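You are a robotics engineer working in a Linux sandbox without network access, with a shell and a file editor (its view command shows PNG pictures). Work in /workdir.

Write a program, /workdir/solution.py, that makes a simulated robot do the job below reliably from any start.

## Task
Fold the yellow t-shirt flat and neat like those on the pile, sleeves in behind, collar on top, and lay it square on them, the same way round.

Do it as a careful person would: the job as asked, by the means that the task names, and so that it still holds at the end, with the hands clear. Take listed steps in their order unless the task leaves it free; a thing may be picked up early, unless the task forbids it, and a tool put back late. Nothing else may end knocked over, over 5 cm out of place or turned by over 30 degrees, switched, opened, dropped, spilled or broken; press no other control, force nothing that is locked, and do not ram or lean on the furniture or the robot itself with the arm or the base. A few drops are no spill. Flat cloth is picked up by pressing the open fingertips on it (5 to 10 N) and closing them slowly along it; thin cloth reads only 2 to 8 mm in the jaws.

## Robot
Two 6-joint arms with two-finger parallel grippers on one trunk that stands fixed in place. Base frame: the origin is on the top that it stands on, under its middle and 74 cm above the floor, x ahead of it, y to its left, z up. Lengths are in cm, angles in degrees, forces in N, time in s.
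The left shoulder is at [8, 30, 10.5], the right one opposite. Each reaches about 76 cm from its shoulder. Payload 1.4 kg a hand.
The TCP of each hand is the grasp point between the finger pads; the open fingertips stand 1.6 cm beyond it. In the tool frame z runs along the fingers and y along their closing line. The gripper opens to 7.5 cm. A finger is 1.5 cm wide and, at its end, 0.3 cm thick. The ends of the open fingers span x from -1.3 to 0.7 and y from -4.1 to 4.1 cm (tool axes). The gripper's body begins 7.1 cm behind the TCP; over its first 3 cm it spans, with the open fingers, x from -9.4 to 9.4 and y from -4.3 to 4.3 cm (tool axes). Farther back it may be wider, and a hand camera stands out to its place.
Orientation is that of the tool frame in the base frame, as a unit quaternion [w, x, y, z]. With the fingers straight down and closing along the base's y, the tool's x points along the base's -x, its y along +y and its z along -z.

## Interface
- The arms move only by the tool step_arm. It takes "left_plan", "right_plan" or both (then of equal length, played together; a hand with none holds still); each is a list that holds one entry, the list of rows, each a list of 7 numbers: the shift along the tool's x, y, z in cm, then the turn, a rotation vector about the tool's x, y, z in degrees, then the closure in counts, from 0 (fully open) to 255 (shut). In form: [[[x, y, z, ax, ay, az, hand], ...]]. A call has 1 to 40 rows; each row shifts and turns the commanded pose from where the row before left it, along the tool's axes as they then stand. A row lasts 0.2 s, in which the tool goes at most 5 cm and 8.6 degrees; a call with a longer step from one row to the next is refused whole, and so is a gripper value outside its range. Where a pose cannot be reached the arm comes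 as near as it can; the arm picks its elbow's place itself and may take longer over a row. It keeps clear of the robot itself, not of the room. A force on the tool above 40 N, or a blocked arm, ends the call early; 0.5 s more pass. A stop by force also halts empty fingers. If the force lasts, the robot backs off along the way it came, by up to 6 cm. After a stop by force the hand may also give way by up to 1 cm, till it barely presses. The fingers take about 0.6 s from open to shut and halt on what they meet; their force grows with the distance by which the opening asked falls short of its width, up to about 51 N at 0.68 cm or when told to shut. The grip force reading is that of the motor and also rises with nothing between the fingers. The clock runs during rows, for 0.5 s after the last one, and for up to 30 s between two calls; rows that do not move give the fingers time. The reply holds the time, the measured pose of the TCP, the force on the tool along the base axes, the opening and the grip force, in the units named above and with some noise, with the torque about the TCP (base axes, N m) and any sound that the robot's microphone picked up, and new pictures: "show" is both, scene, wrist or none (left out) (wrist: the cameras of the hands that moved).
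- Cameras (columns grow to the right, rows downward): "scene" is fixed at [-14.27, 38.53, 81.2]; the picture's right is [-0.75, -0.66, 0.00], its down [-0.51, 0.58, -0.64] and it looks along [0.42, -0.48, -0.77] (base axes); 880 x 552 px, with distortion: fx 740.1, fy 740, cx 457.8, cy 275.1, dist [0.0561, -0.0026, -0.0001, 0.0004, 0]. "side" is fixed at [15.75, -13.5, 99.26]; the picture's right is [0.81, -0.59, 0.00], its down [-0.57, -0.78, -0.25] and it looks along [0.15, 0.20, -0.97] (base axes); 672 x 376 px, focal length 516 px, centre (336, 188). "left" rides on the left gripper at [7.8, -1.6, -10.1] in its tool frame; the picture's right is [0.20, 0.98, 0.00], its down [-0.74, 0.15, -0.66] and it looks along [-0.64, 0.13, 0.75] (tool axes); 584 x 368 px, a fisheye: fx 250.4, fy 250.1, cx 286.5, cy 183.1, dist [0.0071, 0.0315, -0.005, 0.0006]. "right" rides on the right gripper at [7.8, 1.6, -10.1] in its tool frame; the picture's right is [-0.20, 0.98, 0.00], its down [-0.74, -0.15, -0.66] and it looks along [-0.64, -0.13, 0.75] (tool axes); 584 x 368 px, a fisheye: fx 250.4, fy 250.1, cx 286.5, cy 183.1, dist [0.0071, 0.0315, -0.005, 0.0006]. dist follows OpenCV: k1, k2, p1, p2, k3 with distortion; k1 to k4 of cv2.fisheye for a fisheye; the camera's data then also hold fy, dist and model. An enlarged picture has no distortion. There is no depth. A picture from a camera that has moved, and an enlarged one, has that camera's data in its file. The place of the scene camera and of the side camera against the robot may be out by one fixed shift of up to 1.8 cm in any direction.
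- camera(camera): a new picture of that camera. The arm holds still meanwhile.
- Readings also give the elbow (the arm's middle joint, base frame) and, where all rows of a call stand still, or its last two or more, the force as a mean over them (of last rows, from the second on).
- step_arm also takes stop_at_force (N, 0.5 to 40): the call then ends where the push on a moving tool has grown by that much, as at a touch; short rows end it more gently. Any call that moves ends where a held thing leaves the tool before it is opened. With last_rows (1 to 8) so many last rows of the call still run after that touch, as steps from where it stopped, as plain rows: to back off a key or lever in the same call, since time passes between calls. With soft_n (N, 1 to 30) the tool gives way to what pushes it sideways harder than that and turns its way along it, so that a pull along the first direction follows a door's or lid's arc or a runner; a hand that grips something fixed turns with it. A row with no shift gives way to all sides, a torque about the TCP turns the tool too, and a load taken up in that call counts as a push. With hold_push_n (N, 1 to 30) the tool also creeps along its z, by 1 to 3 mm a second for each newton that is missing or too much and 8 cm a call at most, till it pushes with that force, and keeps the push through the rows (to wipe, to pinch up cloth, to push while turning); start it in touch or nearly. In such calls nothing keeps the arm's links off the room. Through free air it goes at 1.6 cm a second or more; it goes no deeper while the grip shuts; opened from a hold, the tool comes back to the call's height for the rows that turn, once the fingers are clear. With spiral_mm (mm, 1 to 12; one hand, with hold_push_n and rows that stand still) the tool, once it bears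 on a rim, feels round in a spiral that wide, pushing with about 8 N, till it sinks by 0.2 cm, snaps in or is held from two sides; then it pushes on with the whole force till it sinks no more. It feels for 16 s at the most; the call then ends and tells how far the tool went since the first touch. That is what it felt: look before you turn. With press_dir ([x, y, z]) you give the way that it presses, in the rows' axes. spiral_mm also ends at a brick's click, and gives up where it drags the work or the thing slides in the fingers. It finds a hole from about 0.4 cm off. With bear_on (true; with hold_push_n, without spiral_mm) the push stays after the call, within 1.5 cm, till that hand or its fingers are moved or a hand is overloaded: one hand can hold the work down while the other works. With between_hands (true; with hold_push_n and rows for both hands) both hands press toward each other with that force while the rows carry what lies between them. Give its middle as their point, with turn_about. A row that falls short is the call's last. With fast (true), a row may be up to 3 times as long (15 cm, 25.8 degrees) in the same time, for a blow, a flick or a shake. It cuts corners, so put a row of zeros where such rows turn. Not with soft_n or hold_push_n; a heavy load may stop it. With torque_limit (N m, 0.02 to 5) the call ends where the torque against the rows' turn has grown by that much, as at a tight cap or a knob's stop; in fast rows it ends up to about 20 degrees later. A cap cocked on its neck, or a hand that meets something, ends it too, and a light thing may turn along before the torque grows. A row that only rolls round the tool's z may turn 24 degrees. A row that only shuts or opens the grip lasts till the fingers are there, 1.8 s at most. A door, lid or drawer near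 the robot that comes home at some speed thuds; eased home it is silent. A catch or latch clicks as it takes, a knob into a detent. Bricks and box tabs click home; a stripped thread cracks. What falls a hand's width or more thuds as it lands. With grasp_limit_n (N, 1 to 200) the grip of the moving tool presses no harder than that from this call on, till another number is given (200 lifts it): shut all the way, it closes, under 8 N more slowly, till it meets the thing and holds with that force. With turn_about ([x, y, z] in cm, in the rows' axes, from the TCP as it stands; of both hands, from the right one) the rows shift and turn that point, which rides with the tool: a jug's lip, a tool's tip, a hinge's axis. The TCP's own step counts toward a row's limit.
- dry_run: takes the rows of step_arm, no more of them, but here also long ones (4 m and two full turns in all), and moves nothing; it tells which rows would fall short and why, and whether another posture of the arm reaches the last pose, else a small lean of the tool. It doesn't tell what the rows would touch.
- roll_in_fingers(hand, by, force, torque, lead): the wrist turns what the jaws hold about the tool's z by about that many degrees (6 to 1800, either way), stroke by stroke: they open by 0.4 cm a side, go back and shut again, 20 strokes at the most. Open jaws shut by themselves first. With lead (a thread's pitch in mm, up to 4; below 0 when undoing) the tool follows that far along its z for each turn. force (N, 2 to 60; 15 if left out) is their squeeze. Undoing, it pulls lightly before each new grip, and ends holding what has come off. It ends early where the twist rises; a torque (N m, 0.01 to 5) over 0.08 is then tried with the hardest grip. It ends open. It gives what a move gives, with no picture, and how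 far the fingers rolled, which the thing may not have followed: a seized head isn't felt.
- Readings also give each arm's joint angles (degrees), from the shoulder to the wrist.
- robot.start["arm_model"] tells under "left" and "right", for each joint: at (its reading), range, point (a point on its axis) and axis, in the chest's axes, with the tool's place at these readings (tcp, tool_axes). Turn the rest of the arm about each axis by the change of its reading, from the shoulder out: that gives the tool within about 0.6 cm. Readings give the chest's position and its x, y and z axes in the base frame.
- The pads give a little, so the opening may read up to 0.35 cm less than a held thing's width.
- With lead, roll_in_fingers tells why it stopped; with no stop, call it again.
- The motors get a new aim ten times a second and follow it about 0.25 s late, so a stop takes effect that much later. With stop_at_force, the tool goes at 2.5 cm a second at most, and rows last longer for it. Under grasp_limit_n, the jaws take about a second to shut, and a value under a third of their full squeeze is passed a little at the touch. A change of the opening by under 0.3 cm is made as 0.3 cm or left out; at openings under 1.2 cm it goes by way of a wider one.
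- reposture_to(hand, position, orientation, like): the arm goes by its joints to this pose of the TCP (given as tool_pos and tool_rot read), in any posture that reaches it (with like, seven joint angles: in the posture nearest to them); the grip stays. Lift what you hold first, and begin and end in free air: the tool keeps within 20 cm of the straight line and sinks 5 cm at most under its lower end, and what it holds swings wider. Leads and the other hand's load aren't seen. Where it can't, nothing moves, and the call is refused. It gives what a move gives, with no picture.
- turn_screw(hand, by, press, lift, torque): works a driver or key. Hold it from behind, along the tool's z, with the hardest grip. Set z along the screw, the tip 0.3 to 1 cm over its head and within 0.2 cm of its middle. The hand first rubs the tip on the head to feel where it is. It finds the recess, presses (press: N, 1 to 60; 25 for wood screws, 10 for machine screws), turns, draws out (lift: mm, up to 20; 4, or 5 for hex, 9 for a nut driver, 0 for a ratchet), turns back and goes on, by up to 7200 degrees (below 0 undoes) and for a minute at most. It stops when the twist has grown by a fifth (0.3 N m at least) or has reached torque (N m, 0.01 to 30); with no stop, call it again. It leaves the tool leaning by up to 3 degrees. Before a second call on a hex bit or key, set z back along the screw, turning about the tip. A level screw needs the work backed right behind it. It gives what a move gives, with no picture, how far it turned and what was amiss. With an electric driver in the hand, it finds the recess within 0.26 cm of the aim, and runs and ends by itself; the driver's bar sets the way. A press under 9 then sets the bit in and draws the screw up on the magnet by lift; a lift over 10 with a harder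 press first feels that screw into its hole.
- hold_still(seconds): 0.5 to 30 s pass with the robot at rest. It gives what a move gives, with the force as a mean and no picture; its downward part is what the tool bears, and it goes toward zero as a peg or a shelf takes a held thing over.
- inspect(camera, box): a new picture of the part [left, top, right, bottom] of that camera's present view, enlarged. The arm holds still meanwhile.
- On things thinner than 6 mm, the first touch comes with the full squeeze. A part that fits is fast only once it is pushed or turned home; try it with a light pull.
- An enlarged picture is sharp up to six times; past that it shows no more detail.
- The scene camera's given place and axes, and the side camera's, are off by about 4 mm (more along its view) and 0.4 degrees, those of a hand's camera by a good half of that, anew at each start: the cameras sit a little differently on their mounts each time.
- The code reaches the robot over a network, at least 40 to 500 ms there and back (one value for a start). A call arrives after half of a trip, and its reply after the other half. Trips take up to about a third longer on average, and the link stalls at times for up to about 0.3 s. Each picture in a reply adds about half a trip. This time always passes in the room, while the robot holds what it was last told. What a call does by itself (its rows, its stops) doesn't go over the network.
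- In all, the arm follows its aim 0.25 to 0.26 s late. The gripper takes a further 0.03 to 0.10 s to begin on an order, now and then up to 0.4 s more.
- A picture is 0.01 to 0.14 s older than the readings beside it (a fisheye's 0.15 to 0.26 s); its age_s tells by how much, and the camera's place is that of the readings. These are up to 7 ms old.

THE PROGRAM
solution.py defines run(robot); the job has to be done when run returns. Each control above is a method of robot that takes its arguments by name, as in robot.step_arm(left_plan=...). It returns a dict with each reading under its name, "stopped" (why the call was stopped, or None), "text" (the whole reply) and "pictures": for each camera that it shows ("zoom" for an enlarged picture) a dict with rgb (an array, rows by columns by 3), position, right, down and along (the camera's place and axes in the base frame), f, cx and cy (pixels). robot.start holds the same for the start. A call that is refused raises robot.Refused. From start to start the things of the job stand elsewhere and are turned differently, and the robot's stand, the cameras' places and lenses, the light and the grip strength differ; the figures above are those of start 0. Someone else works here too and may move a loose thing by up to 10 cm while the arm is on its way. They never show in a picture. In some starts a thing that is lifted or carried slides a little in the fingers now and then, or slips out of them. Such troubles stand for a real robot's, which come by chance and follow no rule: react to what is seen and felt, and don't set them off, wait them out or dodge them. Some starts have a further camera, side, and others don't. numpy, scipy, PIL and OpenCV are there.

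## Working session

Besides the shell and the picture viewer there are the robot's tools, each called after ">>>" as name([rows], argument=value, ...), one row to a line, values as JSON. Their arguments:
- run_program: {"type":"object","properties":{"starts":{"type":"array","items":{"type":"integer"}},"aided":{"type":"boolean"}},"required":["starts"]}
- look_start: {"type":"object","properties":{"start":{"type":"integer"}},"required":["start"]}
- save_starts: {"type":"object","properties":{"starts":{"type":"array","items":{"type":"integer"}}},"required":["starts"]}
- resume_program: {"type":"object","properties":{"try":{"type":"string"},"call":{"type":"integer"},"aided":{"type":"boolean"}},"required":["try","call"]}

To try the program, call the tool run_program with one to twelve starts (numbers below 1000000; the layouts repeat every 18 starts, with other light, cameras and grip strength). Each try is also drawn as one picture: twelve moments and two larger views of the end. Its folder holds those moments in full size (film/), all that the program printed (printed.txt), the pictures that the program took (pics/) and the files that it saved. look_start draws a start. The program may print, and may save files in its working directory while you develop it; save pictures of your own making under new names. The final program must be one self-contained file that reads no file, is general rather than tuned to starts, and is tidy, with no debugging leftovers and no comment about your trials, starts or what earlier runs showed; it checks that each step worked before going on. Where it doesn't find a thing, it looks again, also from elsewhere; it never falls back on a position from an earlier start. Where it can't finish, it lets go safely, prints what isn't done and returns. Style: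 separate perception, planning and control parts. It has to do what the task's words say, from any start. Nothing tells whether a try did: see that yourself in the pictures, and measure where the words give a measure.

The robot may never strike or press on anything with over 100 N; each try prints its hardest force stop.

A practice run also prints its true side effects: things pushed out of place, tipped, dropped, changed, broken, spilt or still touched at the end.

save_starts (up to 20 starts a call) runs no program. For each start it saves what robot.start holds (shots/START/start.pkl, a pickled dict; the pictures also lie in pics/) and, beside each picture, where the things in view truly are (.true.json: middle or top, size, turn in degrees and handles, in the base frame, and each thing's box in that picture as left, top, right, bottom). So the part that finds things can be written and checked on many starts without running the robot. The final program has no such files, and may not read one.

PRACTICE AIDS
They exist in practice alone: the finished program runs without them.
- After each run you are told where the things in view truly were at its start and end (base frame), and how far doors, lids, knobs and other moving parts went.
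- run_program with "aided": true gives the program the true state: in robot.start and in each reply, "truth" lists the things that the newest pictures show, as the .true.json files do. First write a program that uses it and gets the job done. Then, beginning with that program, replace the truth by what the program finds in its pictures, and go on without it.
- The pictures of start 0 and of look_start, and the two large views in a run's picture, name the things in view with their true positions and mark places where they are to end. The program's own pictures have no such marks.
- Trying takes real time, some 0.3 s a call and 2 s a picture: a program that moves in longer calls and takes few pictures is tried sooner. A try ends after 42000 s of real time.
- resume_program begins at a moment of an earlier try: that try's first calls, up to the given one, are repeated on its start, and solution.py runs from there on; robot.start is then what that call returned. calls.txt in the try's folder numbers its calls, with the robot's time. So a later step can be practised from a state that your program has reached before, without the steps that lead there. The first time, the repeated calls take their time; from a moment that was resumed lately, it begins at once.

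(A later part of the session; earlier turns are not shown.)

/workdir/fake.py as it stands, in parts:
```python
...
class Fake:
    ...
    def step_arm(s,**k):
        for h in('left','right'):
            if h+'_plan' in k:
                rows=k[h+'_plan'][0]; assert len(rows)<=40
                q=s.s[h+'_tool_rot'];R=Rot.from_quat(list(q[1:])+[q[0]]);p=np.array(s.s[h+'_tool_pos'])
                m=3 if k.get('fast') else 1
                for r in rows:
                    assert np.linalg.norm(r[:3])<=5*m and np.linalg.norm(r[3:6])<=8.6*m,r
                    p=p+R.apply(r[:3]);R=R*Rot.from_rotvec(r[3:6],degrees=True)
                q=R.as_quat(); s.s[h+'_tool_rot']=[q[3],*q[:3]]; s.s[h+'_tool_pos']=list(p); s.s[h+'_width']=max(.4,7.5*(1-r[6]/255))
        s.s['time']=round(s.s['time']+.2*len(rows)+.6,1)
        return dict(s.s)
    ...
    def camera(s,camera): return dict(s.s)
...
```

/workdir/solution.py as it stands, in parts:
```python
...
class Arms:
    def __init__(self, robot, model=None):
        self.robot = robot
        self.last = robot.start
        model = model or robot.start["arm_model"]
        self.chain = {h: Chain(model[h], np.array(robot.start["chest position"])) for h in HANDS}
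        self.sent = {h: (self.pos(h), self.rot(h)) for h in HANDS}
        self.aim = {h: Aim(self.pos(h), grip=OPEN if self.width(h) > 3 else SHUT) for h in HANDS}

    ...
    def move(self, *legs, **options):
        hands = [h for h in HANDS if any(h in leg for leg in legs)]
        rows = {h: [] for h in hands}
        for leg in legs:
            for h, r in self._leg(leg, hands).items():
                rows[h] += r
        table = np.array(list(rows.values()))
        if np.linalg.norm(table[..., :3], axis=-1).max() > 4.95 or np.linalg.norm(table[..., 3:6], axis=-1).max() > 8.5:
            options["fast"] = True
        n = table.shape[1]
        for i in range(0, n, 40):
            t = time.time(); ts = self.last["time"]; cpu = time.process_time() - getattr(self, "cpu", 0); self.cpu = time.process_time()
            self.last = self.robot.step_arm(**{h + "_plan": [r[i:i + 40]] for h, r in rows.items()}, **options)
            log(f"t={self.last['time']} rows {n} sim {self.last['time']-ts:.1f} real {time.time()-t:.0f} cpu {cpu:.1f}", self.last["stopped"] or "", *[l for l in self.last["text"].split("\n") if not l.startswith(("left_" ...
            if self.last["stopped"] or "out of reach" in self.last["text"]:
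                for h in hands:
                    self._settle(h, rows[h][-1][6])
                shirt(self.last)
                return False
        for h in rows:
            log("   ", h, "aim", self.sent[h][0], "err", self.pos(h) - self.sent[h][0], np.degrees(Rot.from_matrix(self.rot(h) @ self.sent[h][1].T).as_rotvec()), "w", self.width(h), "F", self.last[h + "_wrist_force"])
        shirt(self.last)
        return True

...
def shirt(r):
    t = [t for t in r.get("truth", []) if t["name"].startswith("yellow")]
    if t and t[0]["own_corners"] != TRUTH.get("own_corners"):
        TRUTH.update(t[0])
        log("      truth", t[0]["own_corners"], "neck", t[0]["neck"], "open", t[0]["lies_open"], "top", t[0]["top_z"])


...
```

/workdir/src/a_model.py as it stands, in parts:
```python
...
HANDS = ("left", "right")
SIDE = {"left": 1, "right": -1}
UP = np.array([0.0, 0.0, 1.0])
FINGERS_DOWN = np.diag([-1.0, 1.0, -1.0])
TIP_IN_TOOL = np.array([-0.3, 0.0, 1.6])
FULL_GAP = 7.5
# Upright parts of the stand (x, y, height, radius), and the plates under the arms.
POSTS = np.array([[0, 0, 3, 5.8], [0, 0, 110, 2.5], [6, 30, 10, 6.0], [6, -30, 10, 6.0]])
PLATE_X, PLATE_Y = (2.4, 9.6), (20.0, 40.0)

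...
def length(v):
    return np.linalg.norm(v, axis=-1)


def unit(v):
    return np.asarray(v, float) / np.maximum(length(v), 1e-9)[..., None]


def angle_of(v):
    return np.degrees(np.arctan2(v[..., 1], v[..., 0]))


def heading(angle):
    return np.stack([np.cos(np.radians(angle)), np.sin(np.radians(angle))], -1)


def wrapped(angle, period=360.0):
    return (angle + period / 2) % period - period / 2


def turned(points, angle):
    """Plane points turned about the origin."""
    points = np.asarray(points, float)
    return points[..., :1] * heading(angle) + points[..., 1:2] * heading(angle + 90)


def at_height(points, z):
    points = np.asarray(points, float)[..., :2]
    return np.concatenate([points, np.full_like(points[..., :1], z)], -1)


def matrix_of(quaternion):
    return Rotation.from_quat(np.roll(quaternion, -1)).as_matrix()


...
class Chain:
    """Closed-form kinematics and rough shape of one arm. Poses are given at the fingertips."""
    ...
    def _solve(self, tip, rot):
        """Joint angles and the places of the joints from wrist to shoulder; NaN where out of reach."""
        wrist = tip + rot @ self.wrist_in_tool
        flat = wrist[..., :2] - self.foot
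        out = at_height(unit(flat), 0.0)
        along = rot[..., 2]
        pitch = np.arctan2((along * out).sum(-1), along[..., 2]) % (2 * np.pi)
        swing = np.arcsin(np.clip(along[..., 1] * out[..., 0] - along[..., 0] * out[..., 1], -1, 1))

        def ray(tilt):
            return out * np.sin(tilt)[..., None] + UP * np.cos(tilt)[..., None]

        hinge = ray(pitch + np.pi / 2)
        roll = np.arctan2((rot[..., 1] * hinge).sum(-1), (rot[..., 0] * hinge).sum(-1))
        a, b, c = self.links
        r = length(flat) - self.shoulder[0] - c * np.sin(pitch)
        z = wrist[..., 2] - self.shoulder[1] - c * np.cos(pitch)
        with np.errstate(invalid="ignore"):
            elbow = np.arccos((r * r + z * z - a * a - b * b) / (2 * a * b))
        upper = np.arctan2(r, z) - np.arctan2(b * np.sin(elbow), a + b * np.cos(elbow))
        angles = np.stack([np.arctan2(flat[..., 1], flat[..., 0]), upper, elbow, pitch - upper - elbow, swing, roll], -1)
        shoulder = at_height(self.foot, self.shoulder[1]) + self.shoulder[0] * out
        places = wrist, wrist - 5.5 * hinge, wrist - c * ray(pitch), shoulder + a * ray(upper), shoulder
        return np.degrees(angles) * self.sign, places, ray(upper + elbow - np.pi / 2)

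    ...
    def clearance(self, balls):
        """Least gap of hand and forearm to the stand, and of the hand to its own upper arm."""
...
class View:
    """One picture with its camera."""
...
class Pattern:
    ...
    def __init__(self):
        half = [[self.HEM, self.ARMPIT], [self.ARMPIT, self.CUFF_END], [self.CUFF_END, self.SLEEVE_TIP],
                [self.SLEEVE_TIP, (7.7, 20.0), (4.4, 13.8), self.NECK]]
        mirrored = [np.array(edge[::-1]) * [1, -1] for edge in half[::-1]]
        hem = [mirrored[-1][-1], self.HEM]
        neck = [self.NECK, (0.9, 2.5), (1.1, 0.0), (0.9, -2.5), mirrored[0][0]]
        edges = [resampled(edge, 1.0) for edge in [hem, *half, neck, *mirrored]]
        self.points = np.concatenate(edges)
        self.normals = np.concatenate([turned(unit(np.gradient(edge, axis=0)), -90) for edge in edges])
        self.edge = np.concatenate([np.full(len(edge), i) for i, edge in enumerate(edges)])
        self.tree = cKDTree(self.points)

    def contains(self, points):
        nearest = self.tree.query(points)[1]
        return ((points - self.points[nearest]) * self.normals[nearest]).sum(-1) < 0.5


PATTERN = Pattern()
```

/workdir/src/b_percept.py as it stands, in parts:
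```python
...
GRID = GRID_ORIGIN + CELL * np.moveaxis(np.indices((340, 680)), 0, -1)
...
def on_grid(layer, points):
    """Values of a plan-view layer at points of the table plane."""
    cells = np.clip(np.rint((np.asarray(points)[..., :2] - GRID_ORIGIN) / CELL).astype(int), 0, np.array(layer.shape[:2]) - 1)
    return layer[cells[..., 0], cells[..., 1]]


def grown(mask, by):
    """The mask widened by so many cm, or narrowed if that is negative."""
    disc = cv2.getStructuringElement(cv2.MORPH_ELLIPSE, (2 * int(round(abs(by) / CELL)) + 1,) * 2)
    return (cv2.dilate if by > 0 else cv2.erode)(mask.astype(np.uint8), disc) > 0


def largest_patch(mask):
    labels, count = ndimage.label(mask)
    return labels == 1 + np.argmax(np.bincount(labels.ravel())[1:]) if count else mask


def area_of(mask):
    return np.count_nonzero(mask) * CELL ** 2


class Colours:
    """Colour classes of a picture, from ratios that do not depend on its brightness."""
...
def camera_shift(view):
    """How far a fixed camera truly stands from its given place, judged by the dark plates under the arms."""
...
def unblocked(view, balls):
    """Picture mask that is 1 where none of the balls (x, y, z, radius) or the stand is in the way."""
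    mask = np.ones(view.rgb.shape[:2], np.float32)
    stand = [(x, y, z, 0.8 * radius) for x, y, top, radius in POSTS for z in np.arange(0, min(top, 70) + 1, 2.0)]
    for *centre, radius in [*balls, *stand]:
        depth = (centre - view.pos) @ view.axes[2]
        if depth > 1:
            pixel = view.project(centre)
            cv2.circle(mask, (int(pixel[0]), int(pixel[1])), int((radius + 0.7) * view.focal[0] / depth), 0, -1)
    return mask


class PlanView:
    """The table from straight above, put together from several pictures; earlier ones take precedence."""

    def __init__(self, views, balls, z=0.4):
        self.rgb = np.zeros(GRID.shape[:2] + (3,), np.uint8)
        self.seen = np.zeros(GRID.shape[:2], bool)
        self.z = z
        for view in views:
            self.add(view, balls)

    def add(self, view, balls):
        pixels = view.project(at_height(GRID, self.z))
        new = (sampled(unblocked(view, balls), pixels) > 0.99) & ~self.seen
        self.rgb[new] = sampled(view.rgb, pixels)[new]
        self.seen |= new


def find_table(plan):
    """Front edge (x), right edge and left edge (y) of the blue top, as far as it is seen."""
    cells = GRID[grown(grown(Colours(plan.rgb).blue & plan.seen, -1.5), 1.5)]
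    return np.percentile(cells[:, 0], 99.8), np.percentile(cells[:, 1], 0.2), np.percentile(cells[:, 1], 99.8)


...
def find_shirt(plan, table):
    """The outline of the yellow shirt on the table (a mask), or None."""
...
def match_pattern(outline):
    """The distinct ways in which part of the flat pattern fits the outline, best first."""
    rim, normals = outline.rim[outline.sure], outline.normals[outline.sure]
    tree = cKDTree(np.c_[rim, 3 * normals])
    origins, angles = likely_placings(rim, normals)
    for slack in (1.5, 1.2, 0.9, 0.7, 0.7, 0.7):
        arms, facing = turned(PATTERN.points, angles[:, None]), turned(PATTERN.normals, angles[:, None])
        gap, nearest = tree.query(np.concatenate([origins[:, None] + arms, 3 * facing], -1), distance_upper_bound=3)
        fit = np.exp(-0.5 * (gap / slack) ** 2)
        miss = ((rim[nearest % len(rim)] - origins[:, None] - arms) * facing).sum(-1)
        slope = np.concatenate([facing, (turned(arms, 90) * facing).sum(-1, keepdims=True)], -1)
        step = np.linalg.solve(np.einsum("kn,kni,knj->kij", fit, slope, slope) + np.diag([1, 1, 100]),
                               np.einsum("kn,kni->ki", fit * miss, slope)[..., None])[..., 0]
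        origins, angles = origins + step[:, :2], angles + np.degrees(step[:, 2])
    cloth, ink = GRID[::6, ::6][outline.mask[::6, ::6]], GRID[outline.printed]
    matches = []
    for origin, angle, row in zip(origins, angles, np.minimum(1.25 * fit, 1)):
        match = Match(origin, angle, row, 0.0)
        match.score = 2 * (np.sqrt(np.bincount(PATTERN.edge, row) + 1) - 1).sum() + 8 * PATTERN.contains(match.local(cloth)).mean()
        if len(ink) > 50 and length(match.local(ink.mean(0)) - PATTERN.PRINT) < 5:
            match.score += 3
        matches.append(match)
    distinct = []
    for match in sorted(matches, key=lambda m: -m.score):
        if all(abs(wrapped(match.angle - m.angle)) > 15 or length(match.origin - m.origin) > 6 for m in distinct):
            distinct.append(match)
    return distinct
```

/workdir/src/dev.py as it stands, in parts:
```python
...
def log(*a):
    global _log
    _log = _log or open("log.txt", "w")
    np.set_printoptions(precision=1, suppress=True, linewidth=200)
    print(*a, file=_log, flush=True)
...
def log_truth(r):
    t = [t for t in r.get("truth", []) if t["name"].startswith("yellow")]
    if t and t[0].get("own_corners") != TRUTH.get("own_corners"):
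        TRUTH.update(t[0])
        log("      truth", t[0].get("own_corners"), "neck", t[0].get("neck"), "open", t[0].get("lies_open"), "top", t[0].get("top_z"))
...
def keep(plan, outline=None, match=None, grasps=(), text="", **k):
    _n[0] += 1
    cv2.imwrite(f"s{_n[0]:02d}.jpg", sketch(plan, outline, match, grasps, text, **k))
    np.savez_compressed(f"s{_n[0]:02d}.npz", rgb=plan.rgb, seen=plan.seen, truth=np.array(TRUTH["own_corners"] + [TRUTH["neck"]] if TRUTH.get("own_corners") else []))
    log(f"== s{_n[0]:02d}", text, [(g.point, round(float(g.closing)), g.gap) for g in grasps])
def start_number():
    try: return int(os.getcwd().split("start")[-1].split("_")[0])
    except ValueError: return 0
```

View /workdir/tmp/a.jpg

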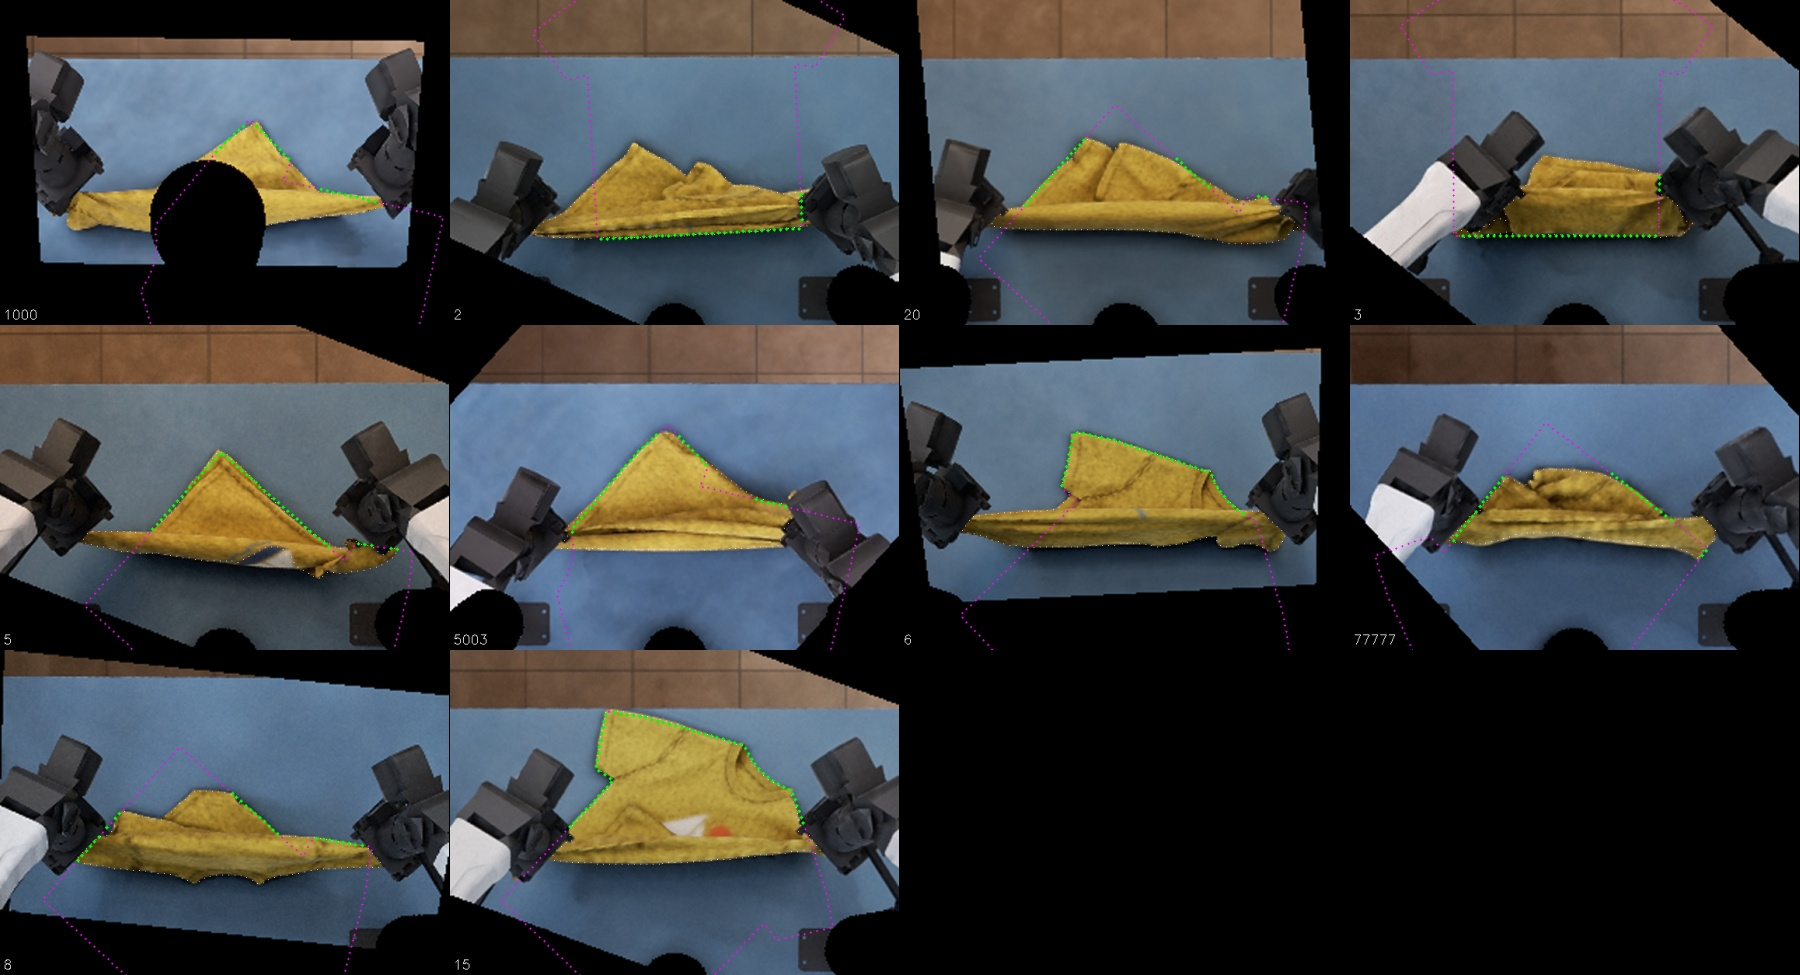

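```bash
cd /workdir && python - <<'EOF'
s=open('src/b_percept.py').read()
s=s.replace("stand = [(x, y, z, 0.8 * radius) for x, y, top, radius in POSTS for z in np.arange(0, min(top, 70) + 1, 2.0)]",
"stand = [(x - POLE_LEAN * z, y, z, 0.8 * radius) for x, y, top, radius in POSTS for z in np.arange(0, top + 1, 2.0)]")
s=s.replace('''        match.score = 2 * (np.sqrt(np.bincount(PATTERN.edge, row) + 1) - 1).sum() + 8 * PATTERN.contains(match.local(cloth)).mean()
''','''        edges = (np.sqrt(np.bincount(PATTERN.edge, row) + 1) - 1).sum()
        corners = (row[PATTERN.corners - 2] * row[PATTERN.corners + 1]).sum()
        match.score = 2 * edges + 2 * corners + 8 * PATTERN.contains(match.local(cloth)).mean()
''')
open('src/b_percept.py','w').write(s)
s=open('src/a_model.py').read()
s=s.replace("[0, 0, 110, 2.5]","[0, 0, 70, 2.5]").replace("PLATE_X, PLATE_Y =","POLE_LEAN = 0.16\nPLATE_X, PLATE_Y =")
s=s.replace("        self.tree = cKDTree(self.points)","        self.corners = np.flatnonzero(self.edge != np.roll(self.edge, 1))\n        self.tree = cKDTree(self.points)")
open('src/a_model.py','w').write(s)
EOF
cat > src/c_plan.py <<'EOF'

# ======================================================================================
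# Planning
# ======================================================================================

FOLDED_WIDTH, FOLDED_LENGTH = 18.9, 22.9
ARM_SPACE_X = (-19.0, 55.0)


@dataclass(frozen=True)
class Aim:
    """A hand's goal: fingertip place, turn about the vertical, lean of the fingers toward x and y, and opening."""
    pos: np.ndarray
    yaw: float = 0.0
    lean: tuple = (0.0, 0.0)
    gap: float = 0.0

    def vector(self):
        return np.r_[self.pos, self.yaw, self.lean, self.gap]

    def to(self, pos=None, **changes):
        return replace(self, pos=np.array(self.pos if pos is None else pos, float), **changes)

    def raised(self, by, **changes):
        return self.to(self.pos + by * UP, **changes)


@dataclass(frozen=True)
class Leg:
    """A stretch of motion to these aims; with swing it goes round the arms' feet instead of straight."""
    aims: dict
    speed: float = 45.0
    seconds: float = 0.2
    swing: bool = False


@dataclass(frozen=True)
class Grasp:
    """A pinch on the cloth: its middle, the direction of the closing line, and the opening to begin with."""
    point: np.ndarray
    closing: float
    gap: float


def leaning(lean):
    lean = np.radians(lean)
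    axis = np.stack([lean[..., 1], -lean[..., 0], 0 * lean[..., 0]], -1)
    return Rotation.from_rotvec(axis.reshape(-1, 3)).as_matrix().reshape(axis.shape + (3,))


def orient(chain, aims, tilts=np.arange(0.0, 150.0, 1.5)):
    """Tool orientations for aim vectors, tilted outward as far as the arm's reach demands; the tilt is inf if none will do."""
    wish = leaning(aims[:, 4:6]) @ Rotation.from_rotvec(aims[:, 3:4] * UP, degrees=True).as_matrix() @ FINGERS_DOWN
    rots = leaning(unit(aims[:, :2] - chain.foot)[:, None] * tilts[:, None]) @ wish[:, None]
    slack = chain.slack(aims[:, None, :3], rots)
    best, rows = np.argmax(np.minimum(slack, 4.0), axis=1), np.arange(len(aims))
    return rots[rows, best], np.where(slack[rows, best] > 1, tilts[best], np.inf)


class Site:
    """The table top, the part of it that is free, and the lane between its side edge and the pile."""

    def __init__(self, edges, taken):
        self.front, right, left = edges
        x, y = GRID[..., 0], GRID[..., 1]
        self.table = (x < self.front) & (y > right) & (y < left)
        plates = (x > PLATE_X[0]) & (x < PLATE_X[1]) & (abs(y) > PLATE_Y[0]) & (abs(y) < PLATE_Y[1])
        self.free = grown(self.table & ~plates & ~taken & (length(GRID) > POSTS[0, 3] + 1), -0.75)
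        others = y[taken & (x > PLATE_X[1])]
        self.lane = np.max(np.r_[others[others < 0], right, -32]) + 2, np.min(np.r_[others[others > 0], left, 32]) - 2
        self.far = min(self.front, 48.0)

    def middle(self, span):
        """The y nearest to straight ahead at which something this wide fits into the lane."""
        low, high = self.lane[0] + span / 2, self.lane[1] - span / 2
        return np.clip(0, low, high) if low < high else (low + high) / 2


class Postures:
    """Picks turns and leans of the hands that the arms can take without meeting the stand or each other."""

    def __init__(self, chains, site):
        self.chains, self.site = chains, site

    def _shortlist(self, hand, aims, cost, tilts):
        chain = self.chains[hand]
        rots, tilt = orient(chain, aims, tilts)
        balls = chain.balls(aims[:, :3], rots)
        inside = (balls[..., 0] - chain.radii > ARM_SPACE_X[0]) & (balls[..., 0] + chain.radii < ARM_SPACE_X[1])
        room = chain.clearance(balls)
        cost = np.where((room > 1.5) & inside.all(-1), cost + 0.3 * tilt + 6 * np.maximum(4 - room, 0), np.inf)
        order = np.argsort(cost)[:min(150, np.isfinite(cost).sum())]
        return aims[order], cost[order], balls[order]

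    def _cheapest(self, options):
        """The total cost and the aims of the best options that keep clear of each other; (inf, None) if there are none."""
        if any(len(cost) == 0 for _, cost, _ in options.values()):
            return np.inf, None
        picks = dict.fromkeys(options, 0)
        if len(options) == 2:
            (_, left_cost, left), (_, right_cost, right) = (options[hand] for hand in HANDS)
            radii, best = self.chains["left"].radii, np.inf
            for i in range(len(left)):
                if left_cost[i] + right_cost[0] >= best:
                    break
                clear = np.flatnonzero((length(left[i][:, None] - right[:, None]) - radii - radii[:, None]).min((1, 2)) > 2)
                if len(clear) and left_cost[i] + right_cost[clear[0]] < best:
                    best, picks = left_cost[i] + right_cost[clear[0]], {"left": i, "right": clear[0]}
            if best == np.inf:
                return np.inf, None
        rows = {hand: options[hand][0][i] for hand, i in picks.items()}
        return (sum(options[hand][1][i] for hand, i in picks.items()),
                {hand: Aim(v[:3], v[3], tuple(v[4:6]), v[6]) for hand, v in rows.items()})

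    def for_pinch(self, grasps, turn=0.0):
        """Aims with both fingertips level on the table, leaving the wrists room to turn the cloth afterwards."""
        options = {}
        for hand, grasp in grasps.items():
            twist, lean = (a.ravel() for a in np.meshgrid(np.arange(-180, 180, 10), np.arange(-45, 61, 7.5)))
            bearing = self.chains[hand].bearing(grasp.point)
            yaw = bearing + wrapped(grasp.closing - 90 + twist - bearing)
            aims = np.tile(Aim(at_height(grasp.point, 0.0), gap=grasp.gap).vector(), (len(yaw), 1))
            aims[:, 3], aims[:, 4:6] = yaw, heading(yaw) * lean[:, None]
            tips = [grasp.point + side * (grasp.gap / 2 + 0.3) * heading(yaw + 90) for side in (1, -1)]
            cost = abs(wrapped(twist, 180)) + 0.5 * abs(lean) + sum(60 * ~on_grid(self.site.free, tip) for tip in tips)
            cost = cost + 0.1 * abs(yaw + turn + 20 * SIDE[hand])
            options[hand] = self._shortlist(hand, aims, cost, np.zeros(1))
        return self._cheapest(options)

    def share(self, grasps):
        """Gives one or two grasps to the hands that take them best. Returns their aims, or None."""
        results = []
        for hands in (HANDS, HANDS[::-1]):
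            given = dict(zip(hands, grasps))
            turn = wrapped(90 - angle_of(given["left"].point - given["right"].point)) if len(given) == 2 else 0.0
            cost, aims = self.for_pinch(given, turn) if abs(turn) < 115 else (np.inf, None)
            results.append((cost + 0.5 * abs(turn) - 0.3 * sum(SIDE[h] * g.point[1] for h, g in given.items()), aims))
        return min(results, key=lambda result: result[0])[1]

    def near(self, wishes):
        """The free aims nearest to these; a place too near the stand is moved forward."""
        for forward in range(0, 12, 2):
            options = {}
            for hand, wish in wishes.items():
                change = np.stack(np.meshgrid(np.arange(-135, 136, 15), [-30, -15, 0, 15, 30], [-30, -15, 0, 15, 30]), -1).reshape(-1, 3)
                aims = np.tile(wish.vector(), (len(change), 1))
                aims[:, 0] += forward
                aims[:, 3:6] += change
                cost = abs(change[:, 0]) + 1.2 * length(change[:, 1:])
                cost = np.where(abs(aims[:, 3] - self.chains[hand].bearing(wish.pos)) < 150, cost, np.inf)
                options[hand] = self._shortlist(hand, aims, cost, np.arange(0.0, 150.0, 6.0))
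            aims = self._cheapest(options)[1]
            if aims:
                return aims
        return wishes


def edge_grasp(point, inward, depth):
    """A pinch across the rim, with the inner finger this far on the cloth."""
    gap = depth + 2.0
    return Grasp(point + (depth - gap / 2) * inward, angle_of(inward), gap)


def usable_corners(outline, site):
    index, angle, inward = outline.corners()
    index = index[on_grid(site.free, outline.rim[index] + 2 * inward[index])]
    return outline.rim[index], inward[index], angle[index]


def corner_grasps(outline, site, released, depth, rng):
    """One or two pinches on an unrecognised shirt, given where the hands last let go of it.

    What hung lowest lies farthest from there, and is a true corner of the shirt."""
    points, inward, angle = usable_corners(outline, site)
    if len(points) == 0:
        cells = GRID[outline.mask & site.free]
        return [Grasp(cells[np.argmin(length(cells - cells.mean(0)))], 90.0, FULL_GAP)] if len(cells) else []
    merit = rng.normal(0, 0.5, len(points)) - 0.04 * angle
    if len(released) == 2:
        across = turned(unit(released[0] - released[1]), 90)
        height = abs((points - released[0]) @ across)
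        apex = np.argmax(height + merit)
        ends = [np.argmax(merit - length(points - place)) for place in released]
        partner = max(ends, key=lambda i: length(points[i] - points[apex]) + rng.normal(0, 2))
        picks = [apex, partner] if height[apex] > 9 and length(points[apex] - points[partner]) > 22 else [apex]
    elif len(released) == 1:
        far = np.argmax(length(points - released[0]) + merit)
        near = np.argmax(length(points - points[far]) + merit)
        picks = [far, near] if length(points[far] - points[near]) > 38 else [far]
    else:
        picks = [np.argmax(merit + 0.2 * length(points - points.mean(0)))]
    return [edge_grasp(points[i], inward[i], depth) for i in picks]


def fold_line(side):
    """The shoulder end and the hem end of a side fold, in the pattern."""
    return np.array([[2.1, side * FOLDED_WIDTH / 2], [PATTERN.LENGTH, side * FOLDED_WIDTH / 2]])


def fold_line_grasps(outline, match, site, depth):
    """Pinches on both ends of a side fold's line, if the shirt lies open around them; else None."""
    best, grasps = 0.0, None
    for side in (1, -1):
        ends = match.place(fold_line(side))
        fits = [match.fit[length(PATTERN.points - end) < 3.2].mean() for end in fold_line(side)]
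        ends = outline.rim[cKDTree(outline.rim).query(ends)[1]]
        along = unit(ends[1] - ends[0])
        pair = [edge_grasp(ends[0], along, depth), edge_grasp(ends[1], -along, depth)]
        if start_number() % 2:  # dev
            pair = [Grasp(ends[0] + 1.6 * along, angle_of(along) + 90, 4.0), Grasp(ends[1] - 1.4 * along, angle_of(along) + 90, 4.0)]  # dev
        merit = min(fits) + match.fit[side * PATTERN.points[:, 1] > FOLDED_WIDTH / 2].mean()
        if min(fits) > 0.62 and merit > best and all(on_grid(site.free, grasp.point) for grasp in pair):
            best, grasps = merit, pair
    return grasps


def side_grasps(outline, match, site, depth):
    """Pinches at the top and the bottom of one side of a recognised shirt, as near to its fold line as lies open."""
    places, inward = match.place(PATTERN.points), -turned(PATTERN.normals, match.angle)
    lying = ndimage.uniform_filter1d(match.fit, 3, mode="wrap") > 0.55
    points, inward, local = places[lying], inward[lying], PATTERN.points[lying]
    doubt = np.zeros(len(points))
    tips, tip_inward, _ = usable_corners(outline, site)
    if len(tips):
        gap, nearest = PATTERN.tree.query(match.local(tips))
        points, inward = np.r_[points, tips], np.r_[inward, tip_inward]
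        local, doubt = np.r_[local, PATTERN.points[nearest]], np.r_[doubt, np.where(gap < 5, gap, np.inf)]
    doubt[~on_grid(site.free, points + inward)] = np.inf
    best, grasps = 34.0, None
    for side in (1, -1):
        cost = length(local - fold_line(side)[:, None]) + doubt
        top, bottom = cost.argmin(1)
        if cost[0, top] < 23 and cost[1, bottom] < 16 and cost[0, top] + cost[1, bottom] < best:
            best, grasps = cost[0, top] + cost[1, bottom], [edge_grasp(points[i], inward[i], depth) for i in (top, bottom)]
    return grasps
EOF
cat > src/d_control.py <<'EOF'

# ======================================================================================
# Control
# ======================================================================================

ROW_SECONDS = 0.2


class Interrupted(Exception):
    """A motion ended early or a grip failed; the step has to be planned anew."""


class Arms:
    """Turns legs into rows for step_arm and keeps track of what was commanded."""

    def __init__(self, robot):
        self.robot, self.reading = robot, robot.start
        chest = np.array(robot.start["chest position"])
        self.chains = {hand: Chain(hand, robot.start["arm_model"][hand], chest) for hand in HANDS}
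        self.sent, self.aim = {}, {}
        for hand in HANDS:
            self._adopt(hand, self.width(hand) if self.width(hand) > 2.5 else 0.0)

    def rot(self, hand):
        return matrix_of(self.reading[hand + "_tool_rot"])

    def tip(self, hand):
        return self.reading[hand + "_tool_pos"] + self.rot(hand) @ TIP_IN_TOOL

    def width(self, hand):
        return self.reading[hand + "_width"]

    def holds(self, hand):
        return self.aim[hand].gap == 0 and 0.08 < self.width(hand) < 3.5

    def balls(self):
        return np.concatenate([np.c_[chain.balls(self.tip(hand), self.rot(hand)), chain.radii]
                               for hand, chain in self.chains.items()])

    def _adopt(self, hand, gap):
        """Takes the measured pose as the commanded one, as the robot does after a stop."""
        rot = self.rot(hand)
        lean = unit(rot[:2, 2]) * np.degrees(np.arccos(np.clip(-rot[2, 2], -1, 1)))
        bearing = self.chains[hand].bearing(self.tip(hand))
        yaw = bearing + wrapped(angle_of((leaning(lean).T @ rot @ FINGERS_DOWN)[:2, 0]) - bearing)
        self.sent[hand] = np.array(self.reading[hand + "_tool_pos"]), rot
        self.aim[hand] = Aim(self.tip(hand), yaw, tuple(lean), gap)

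    def _between(self, hand, leg, shares):
        start, end = self.aim[hand].vector(), leg.aims.get(hand, self.aim[hand]).vector()
        aims = start + shares[:, None] * (end - start)
        if leg.swing:
            chain, ends = self.chains[hand], np.array([start[:2], end[:2]])
            radius = np.interp(shares, (0, 1), length(ends - chain.foot))
            aims[:, :2] = chain.foot + radius[:, None] * heading(np.interp(shares, (0, 1), chain.bearing(ends)))
        return aims

    def _row(self, hand, aim, rot):
        pos, before = self.sent[hand]
        spin = Rotation.from_matrix(before.T @ rot).as_rotvec(degrees=True)
        spin *= min(1.0, 25.0 / max(length(spin), 1e-9))
        rot = before @ Rotation.from_rotvec(spin, degrees=True).as_matrix()
        self.sent[hand] = aim[:3] - rot @ TIP_IN_TOOL, rot
        shift = before.T @ (self.sent[hand][0] - pos)
        return [round(float(v), 4) for v in (*shift, *spin)] + [int(np.clip(round(255 * (1 - aim[6] / FULL_GAP)), 0, 255))]

    def _rows(self, leg, hands):
        probe = np.linspace(0, 1, 17)
        rows_needed = np.full(len(probe) - 1, leg.seconds / ROW_SECONDS / (len(probe) - 1))
        for hand in hands:
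            aims = self._between(hand, leg, probe)
            rots = Rotation.from_matrix(orient(self.chains[hand], aims)[0])
            spin = np.degrees((rots[:-1].inv() * rots[1:]).magnitude()) / 20
            travel = length(np.diff(aims[:, :3], axis=0)) / (leg.speed * ROW_SECONDS)
            rows_needed = np.maximum(rows_needed, np.maximum(spin, travel))
        total = np.r_[0, np.cumsum(rows_needed)]
        shares = np.interp(np.linspace(0, total[-1], int(np.ceil(total[-1] - 1e-6)) + 1)[1:], total, probe)
        rows = {}
        for hand in hands:
            aims = self._between(hand, leg, shares)
            rows[hand] = [self._row(hand, aim, rot) for aim, rot in zip(aims, orient(self.chains[hand], aims)[0])]
            self.aim[hand] = leg.aims.get(hand, self.aim[hand])
        return rows

    def move(self, *legs):
        hands = [hand for hand in HANDS if any(hand in leg.aims for leg in legs)]
        parts = [self._rows(leg, hands) for leg in legs]
        rows = {hand: [row for part in parts for row in part[hand]] for hand in hands}
        for first in range(0, len(rows[hands[0]]), 40):
            plans = {hand + "_plan": [rows[hand][first:first + 40]] for hand in hands}
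            steps = np.array(list(plans.values()))
            fast = bool(length(steps[..., :3]).max() > 4.95 or length(steps[..., 3:6]).max() > 8.5)
            t0, s0 = time.time(), self.reading["time"]  # dev
            self.reading = self.robot.step_arm(fast=fast, **plans)
            log(f"t={self.reading['time']} rows {steps.shape[2]} sim {self.reading['time']-s0:.1f} real {time.time()-t0:.0f}", self.reading["stopped"] or "", *[l for l in self.reading["text"].split("\n") if not l.startswith(("left_", "right_", "chest", "time")) and "joints allow" not in l])  # dev
            for h in hands: log("   ", h, "aim", self.aim[h].vector(), "err", self.tip(h) - self.aim[h].pos, "w", self.width(h), "F", self.reading[h + "_wrist_force"])  # dev
            log_truth(self.reading)  # dev
            if self.reading["stopped"] or "out of reach" in self.reading["text"]:
                for hand in hands:
                    self._adopt(hand, self.width(hand) if self.width(hand) > 2.5 else 0.0)
                raise Interrupted(self.reading["stopped"] or "a pose was out of reach")


class Eyes:
    """The fixed cameras, the steepest first."""

    def __init__(self, robot, arms):
        self.robot, self.arms = robot, arms
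        views = {name: View(picture) for name, picture in robot.start["pictures"].items() if name not in HANDS}
        self.shifts = {name: camera_shift(views[name]) for name in sorted(views, key=lambda name: views[name].axes[2, 2])}

    def view(self, camera):
        reply = self.robot.camera(camera=camera)
        log_truth(reply)  # dev
        return View(reply["pictures"][camera], self.shifts.get(camera, 0.0))

    def plan(self, z=0.4):
        return PlanView([self.view(camera) for camera in self.shifts], self.arms.balls(), z)


class Job:
    def __init__(self, robot):
        self.arms = Arms(robot)
        self.eyes = Eyes(robot, self.arms)
        self.rng = np.random.default_rng(0)
        self.released, self.misses = [], 0
        self.site = self.postures = None

    def rest(self, hands=HANDS):
        return Leg({hand: Aim(np.array([31.0, SIDE[hand] * 40.0, 14.0]), SIDE[hand] * -10.0, gap=4.5) for hand in hands}, 60, swing=True)

    def survey(self):
        self.arms.move(self.rest())
        plan = self.eyes.plan(0.0)
        teal = largest_patch(grown(Colours(plan.rgb).teal & plan.seen, -1.0))
        self.site = Site(find_table(plan), grown(teal, 2.0))
        self.postures = Postures(self.arms.chains, self.site)
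        log("site", self.site.front, self.site.lane)  # dev

    def check_grip(self, hands):
        if not all(self.arms.holds(hand) for hand in hands):
            raise Interrupted("a hand holds no cloth")

    def pinch(self, aims, clear=6.0):
        """Presses the open fingertips on the cloth, closes them along it and lifts it a little."""
        def all_at(z, **changes):
            return {hand: aim.raised(z, **changes) for hand, aim in aims.items()}

        self.arms.move(Leg(all_at(clear), 60, swing=True), Leg(all_at(2.0), 25), Leg(all_at(-0.9), seconds=0.4),
                       Leg(all_at(-1.0)), Leg(all_at(-1.2, gap=0.0), seconds=0.8), Leg(all_at(-0.8, gap=0.0), seconds=0.4),
                       Leg(all_at(3.0, gap=0.0), seconds=0.4))
        self.check_grip(aims)

    def let_go(self, hands):
        opened = {hand: self.arms.aim[hand].raised(0.3, gap=4.5) for hand in hands}
        self.released = [aim.pos[:2] for aim in opened.values()]
        return [Leg(opened, seconds=0.4), Leg({hand: aim.raised(1.0) for hand, aim in opened.items()}),
                Leg({hand: aim.raised(8.0) for hand, aim in opened.items()}, 25), self.rest(hands)]

    def drag_out(self, aims):
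        """Lets the shirt hang from one hand and lays it down at full length."""
        self.pinch(aims, 12.0)
        (hand,) = aims
        side, chain = SIDE[hand], self.arms.chains[hand]

        def at(y, z):
            place = np.array([29.0, y, z])
            return {hand: Aim(place, chain.bearing(place))}

        start, end = np.clip([-side * 17, side * 23], self.site.lane[0] + 4, self.site.lane[1] - 4)
        self.arms.move(Leg(at(0.5 * aims[hand].pos[1], 35)), Leg(at(start, 57)), Leg(at(start, 50)), Leg(at(start, 57)),
                       Leg(at(end - side * 8, 18), 35), Leg(at(end, 3), 35))
        self.check_grip(aims)
        self.arms.move(*self.let_go(aims))

    def abreast(self, x, z):
        """Both hands at this x and z, holding the stretched line across the table."""
        y = self.site.middle(self.span + 6)
        return self.postures.near({hand: Aim(np.array([x, y + SIDE[hand] * self.span / 2, z]), self.yaws[hand]) for hand in HANDS})

    def stretch(self, aims, x=33.0, z=41.0):
        """Takes the shirt in both hands, lifts it and moves them apart until it pulls."""
        self.pinch(aims)
        line = aims["left"].pos - aims["right"].pos
        self.yaws = {hand: aim.yaw + wrapped(90 - angle_of(line)) for hand, aim in aims.items()}
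        self.span = length(line) - 3
        legs = [Leg(self.postures.near({hand: aim.to(aim.pos + 12 * UP - 1.5 * SIDE[hand] * unit(line), gap=0.0) for hand, aim in aims.items()})),
                Leg(self.abreast(x, z))]
        while True:
            self.span += 5
            self.arms.move(*legs, Leg(self.abreast(x, z)))
            self.check_grip(HANDS)
            reached, legs = self.arms.tip("left")[1] - self.arms.tip("right")[1], []
            if self.span - reached > 3 or self.span > 54:
                break
        self.span = reached - 0.3 * (self.span - reached)

    def spread(self, aims):
        self.stretch(aims)
        far = self.site.far
        shake = [Leg(self.abreast(33, 33)), Leg(self.abreast(33, 42))] if start_number() % 4 < 2 else []
        self.arms.move(*shake, *shake, Leg(self.abreast(far + 1, 40), 35), Leg(self.abreast(far - 9, 20), 30),
                       Leg(self.abreast(20, 5), 30), Leg(self.abreast(15, 1.5), 25))
        self.check_grip(HANDS)
        self.arms.move(*self.let_go(HANDS))

    def fold_sides(self, aims, match):
        line = aims["left"].pos[:2] - aims["right"].pos[:2]
        flap = np.sign((aims["left"].pos[:2] - match.place(PATTERN.MIDDLE)) @ turned(line, -90))
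        self.stretch(aims, 31.5 + flap * 5, 40)
        crease = 31.5 - flap * 9.5
        log("flap", flap, "crease", crease)  # dev

        def at(offset, z):
            return self.abreast(crease + flap * offset, z)

        self.arms.move(Leg(at(19, 38), 25), Leg(at(2, 22), 22), Leg(at(-5, 13.5), 15))
        self.check_grip(HANDS)
        keep(self.eyes.plan(), text="phase1")  # dev
        self.arms.move(Leg(at(0, 16.5), 15), Leg(at(8, 11), 15), Leg(at(14, 5), 15), Leg(at(18.5, 1.8), 12))
        keep(self.eyes.plan(), text="phase2")  # dev
        self.arms.move(*self.let_go(HANDS))

    def put_down(self):
        """After a mishap: lays whatever is held in the middle of the table and clears the hands."""
        for _ in range(3):
            try:
                held = [hand for hand in HANDS if self.arms.holds(hand) and self.arms.tip(hand)[2] > 7]
                idle = [hand for hand in HANDS if hand not in held]
                legs = self.let_go(idle) if idle else []
                if held:
                    aims = {hand: Aim(np.array([27.0, SIDE[hand] * 16.0, 4.0]), SIDE[hand] * -20.0) for hand in held}
                    self.arms.move(*legs, Leg(aims, 30))
                    legs = self.let_go(held)
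                self.arms.move(*legs)
                return bool(held)
            except Interrupted:
                continue

    def work(self):
        self.survey()
        for step in range(12):
            plan = self.eyes.plan()
            outline = find_shirt(plan, self.site.table)
            if outline is None:
                return
            matches = match_pattern(outline)
            match, depth = matches[0], min(2.7 + self.misses, 5.5)
            known = match.score > 28 and match.score > max([m.score for m in matches[1:]], default=0) + 2.5
            face_up = area_of(outline.printed) > 8
            kind, aims = "fold", None
            grasps = known and fold_line_grasps(outline, match, self.site, depth)
            aims = grasps and self.postures.share(grasps)
            if not aims:
                kind, grasps = "side", known and side_grasps(outline, match, self.site, depth)
                aims = grasps and self.postures.share(grasps)
            if not aims:
                kind, grasps = "corner", corner_grasps(outline, self.site, self.released, depth, self.rng)
                aims = self.postures.share(grasps) or self.postures.share(grasps[:1])
            keep(plan, outline, match, grasps, f"{kind} {[round(float(m.score)) for m in matches[:3]]} A{area_of(outline.mask):.0f} P{area_of(outline.printed):.0f} t{self.arms.reading['time']:.0f}")  # dev
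            if self.arms.reading["time"] > 135 and not (kind == "fold" and face_up): return  # dev
            released = self.released
            try:
                if kind == "fold" and face_up:
                    self.fold_sides(aims, match)
                    keep(self.eyes.plan(), text="folded")  # dev
                    return
                elif len(aims) == 2:
                    self.spread(aims)
                else:
                    self.drag_out(aims)
                self.misses = 0
            except Interrupted as trouble:
                log("TROUBLE", trouble)  # dev
                self.misses += 1
                if not self.put_down():
                    self.released = released


def run(robot):
    cv2.setNumThreads(1)
    Job(robot).work()
EOF
cat > build.py <<'EOF'
import glob,sys
src=''.join(open(f).read()+'\n' for f in sorted(glob.glob('/workdir/src/[a-d]_*.py')))
if 'final' in sys.argv:
    src=''.join(l for l in src.splitlines(True) if not l.rstrip().endswith('# dev')).rstrip()+'\n'
else:
    src+=open('/workdir/src/dev.py').read()
    for a in sys.argv[1:]: src+=open(a).read()
open('/workdir/solution.py','w').write(src)
EOF
python build.py && time python fake.py 3 && cut -c1-200 tmp/log.txt | head -30
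```

```text
t=1.0 rows 2 sim 1.0 real 0 
    left aim [ 31.   40.   14.  -10.    0.    0.    4.5] err [-0. -0. -0.] w 4.5 F [-0.1, 0.0, -0.9]
    right aim [ 31.  -40.   14.   10.    0.    0.    4.5] err [ 0.  0. -0.] w 4.5 F [0.3, -0.1, -0.4]
site 44.5 (np.float64(-30.0), np.float64(30.0))
== s01 corner [20, 20, 20] A271 P0 t1 [(array([10.6, 16.1]), -28, 4.7)]
t=5.4 rows 19 sim 4.4 real 0 
    left aim [  10.6   16.1    3.  -118.1    3.5    6.6    0. ] err [-0.  0. -0.] w 0.4 F [-0.1, 0.0, -0.9]
t=10.8 rows 24 sim 5.4 real 0 
    left aim [ 29.  23.   3. -17.   0.   0.   0.] err [-0. -0. -0.] w 0.4 F [-0.1, 0.0, -0.9]
t=12.8 rows 7 sim 2.0 real 0 
    left aim [ 31.   40.   14.  -10.    0.    0.    4.5] err [ 0. -0. -0.] w 4.5 F [-0.1, 0.0, -0.9]
== s02 corner [20, 20, 20] A271 P0 t13 [(array([10. , 11.5]), 5, 4.7)]
t=16.8 rows 17 sim 4.0 real 0 
    left aim [ 10.   11.5   3.  -84.7   0.   -0.    0. ] err [-0.  0. -0.] w 0.4 F [-0.1, 0.0, -0.9]
t=22.2 rows 24 sim 5.4 real 0 
    left aim [ 29.  23.   3. -17.   0.   0.   0.] err [ 0. -0.  0.] w 0.4 F [-0.1, 0.0, -0.9]
t=24.2 rows 7 sim 2.0 real 0 
    left aim [ 31.   40.   14.  -10.    0.    0.    4.5] err [ 0. -0.  0.] w 4.5 F [-0.1, 0.0, -0.9]
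== s03 corner [20, 20, 20] A271 P0 t24 [(array([10. , 11.5]), 5, 4.7)]
t=28.2 rows 17 sim 4.0 real 0 
    left aim [ 10.   11.5   3.  -84.7   0.   -0.    0. ] err [-0. -0.  0.] w 0.4 F [-0.1, 0.0, -0.9]
t=33.6 rows 24 sim 5.4 real 0 
    left aim [ 29.  23.   3. -17.   0.   0.   0.] err [ 0. -0.  0.] w 0.4 F [-0.1, 0.0, -0.9]
t=35.6 rows 7 sim 2.0 real 0 
    left aim [ 31.   40.   14.  -10.    0.    0.    4.5] err [ 0. -0.  0.] w 4.5 F [-0.1, 0.0, -0.9]
== s04 corner [20, 20, 20] A271 P0 t36 [(array([10. , 11.5]), 5, 4.7)]
t=39.6 rows 17 sim 4.0 real 0 
    left aim [ 10.   11.5   3.  -84.7   0.   -0.    0. ] err [-0. -0.  0.] w 0.4 F [-0.1, 0.0, -0.9]
t=45.0 rows 24 sim 5.4 real 0 
    left aim [ 29.  23.   3. -17.   0.   0.   0.] err [ 0. -0.  0.] w 0.4 F [-0.1, 0.0, -0.9]
real	0m2.812s
user	0m2.726s
sys	0m0.265s
```

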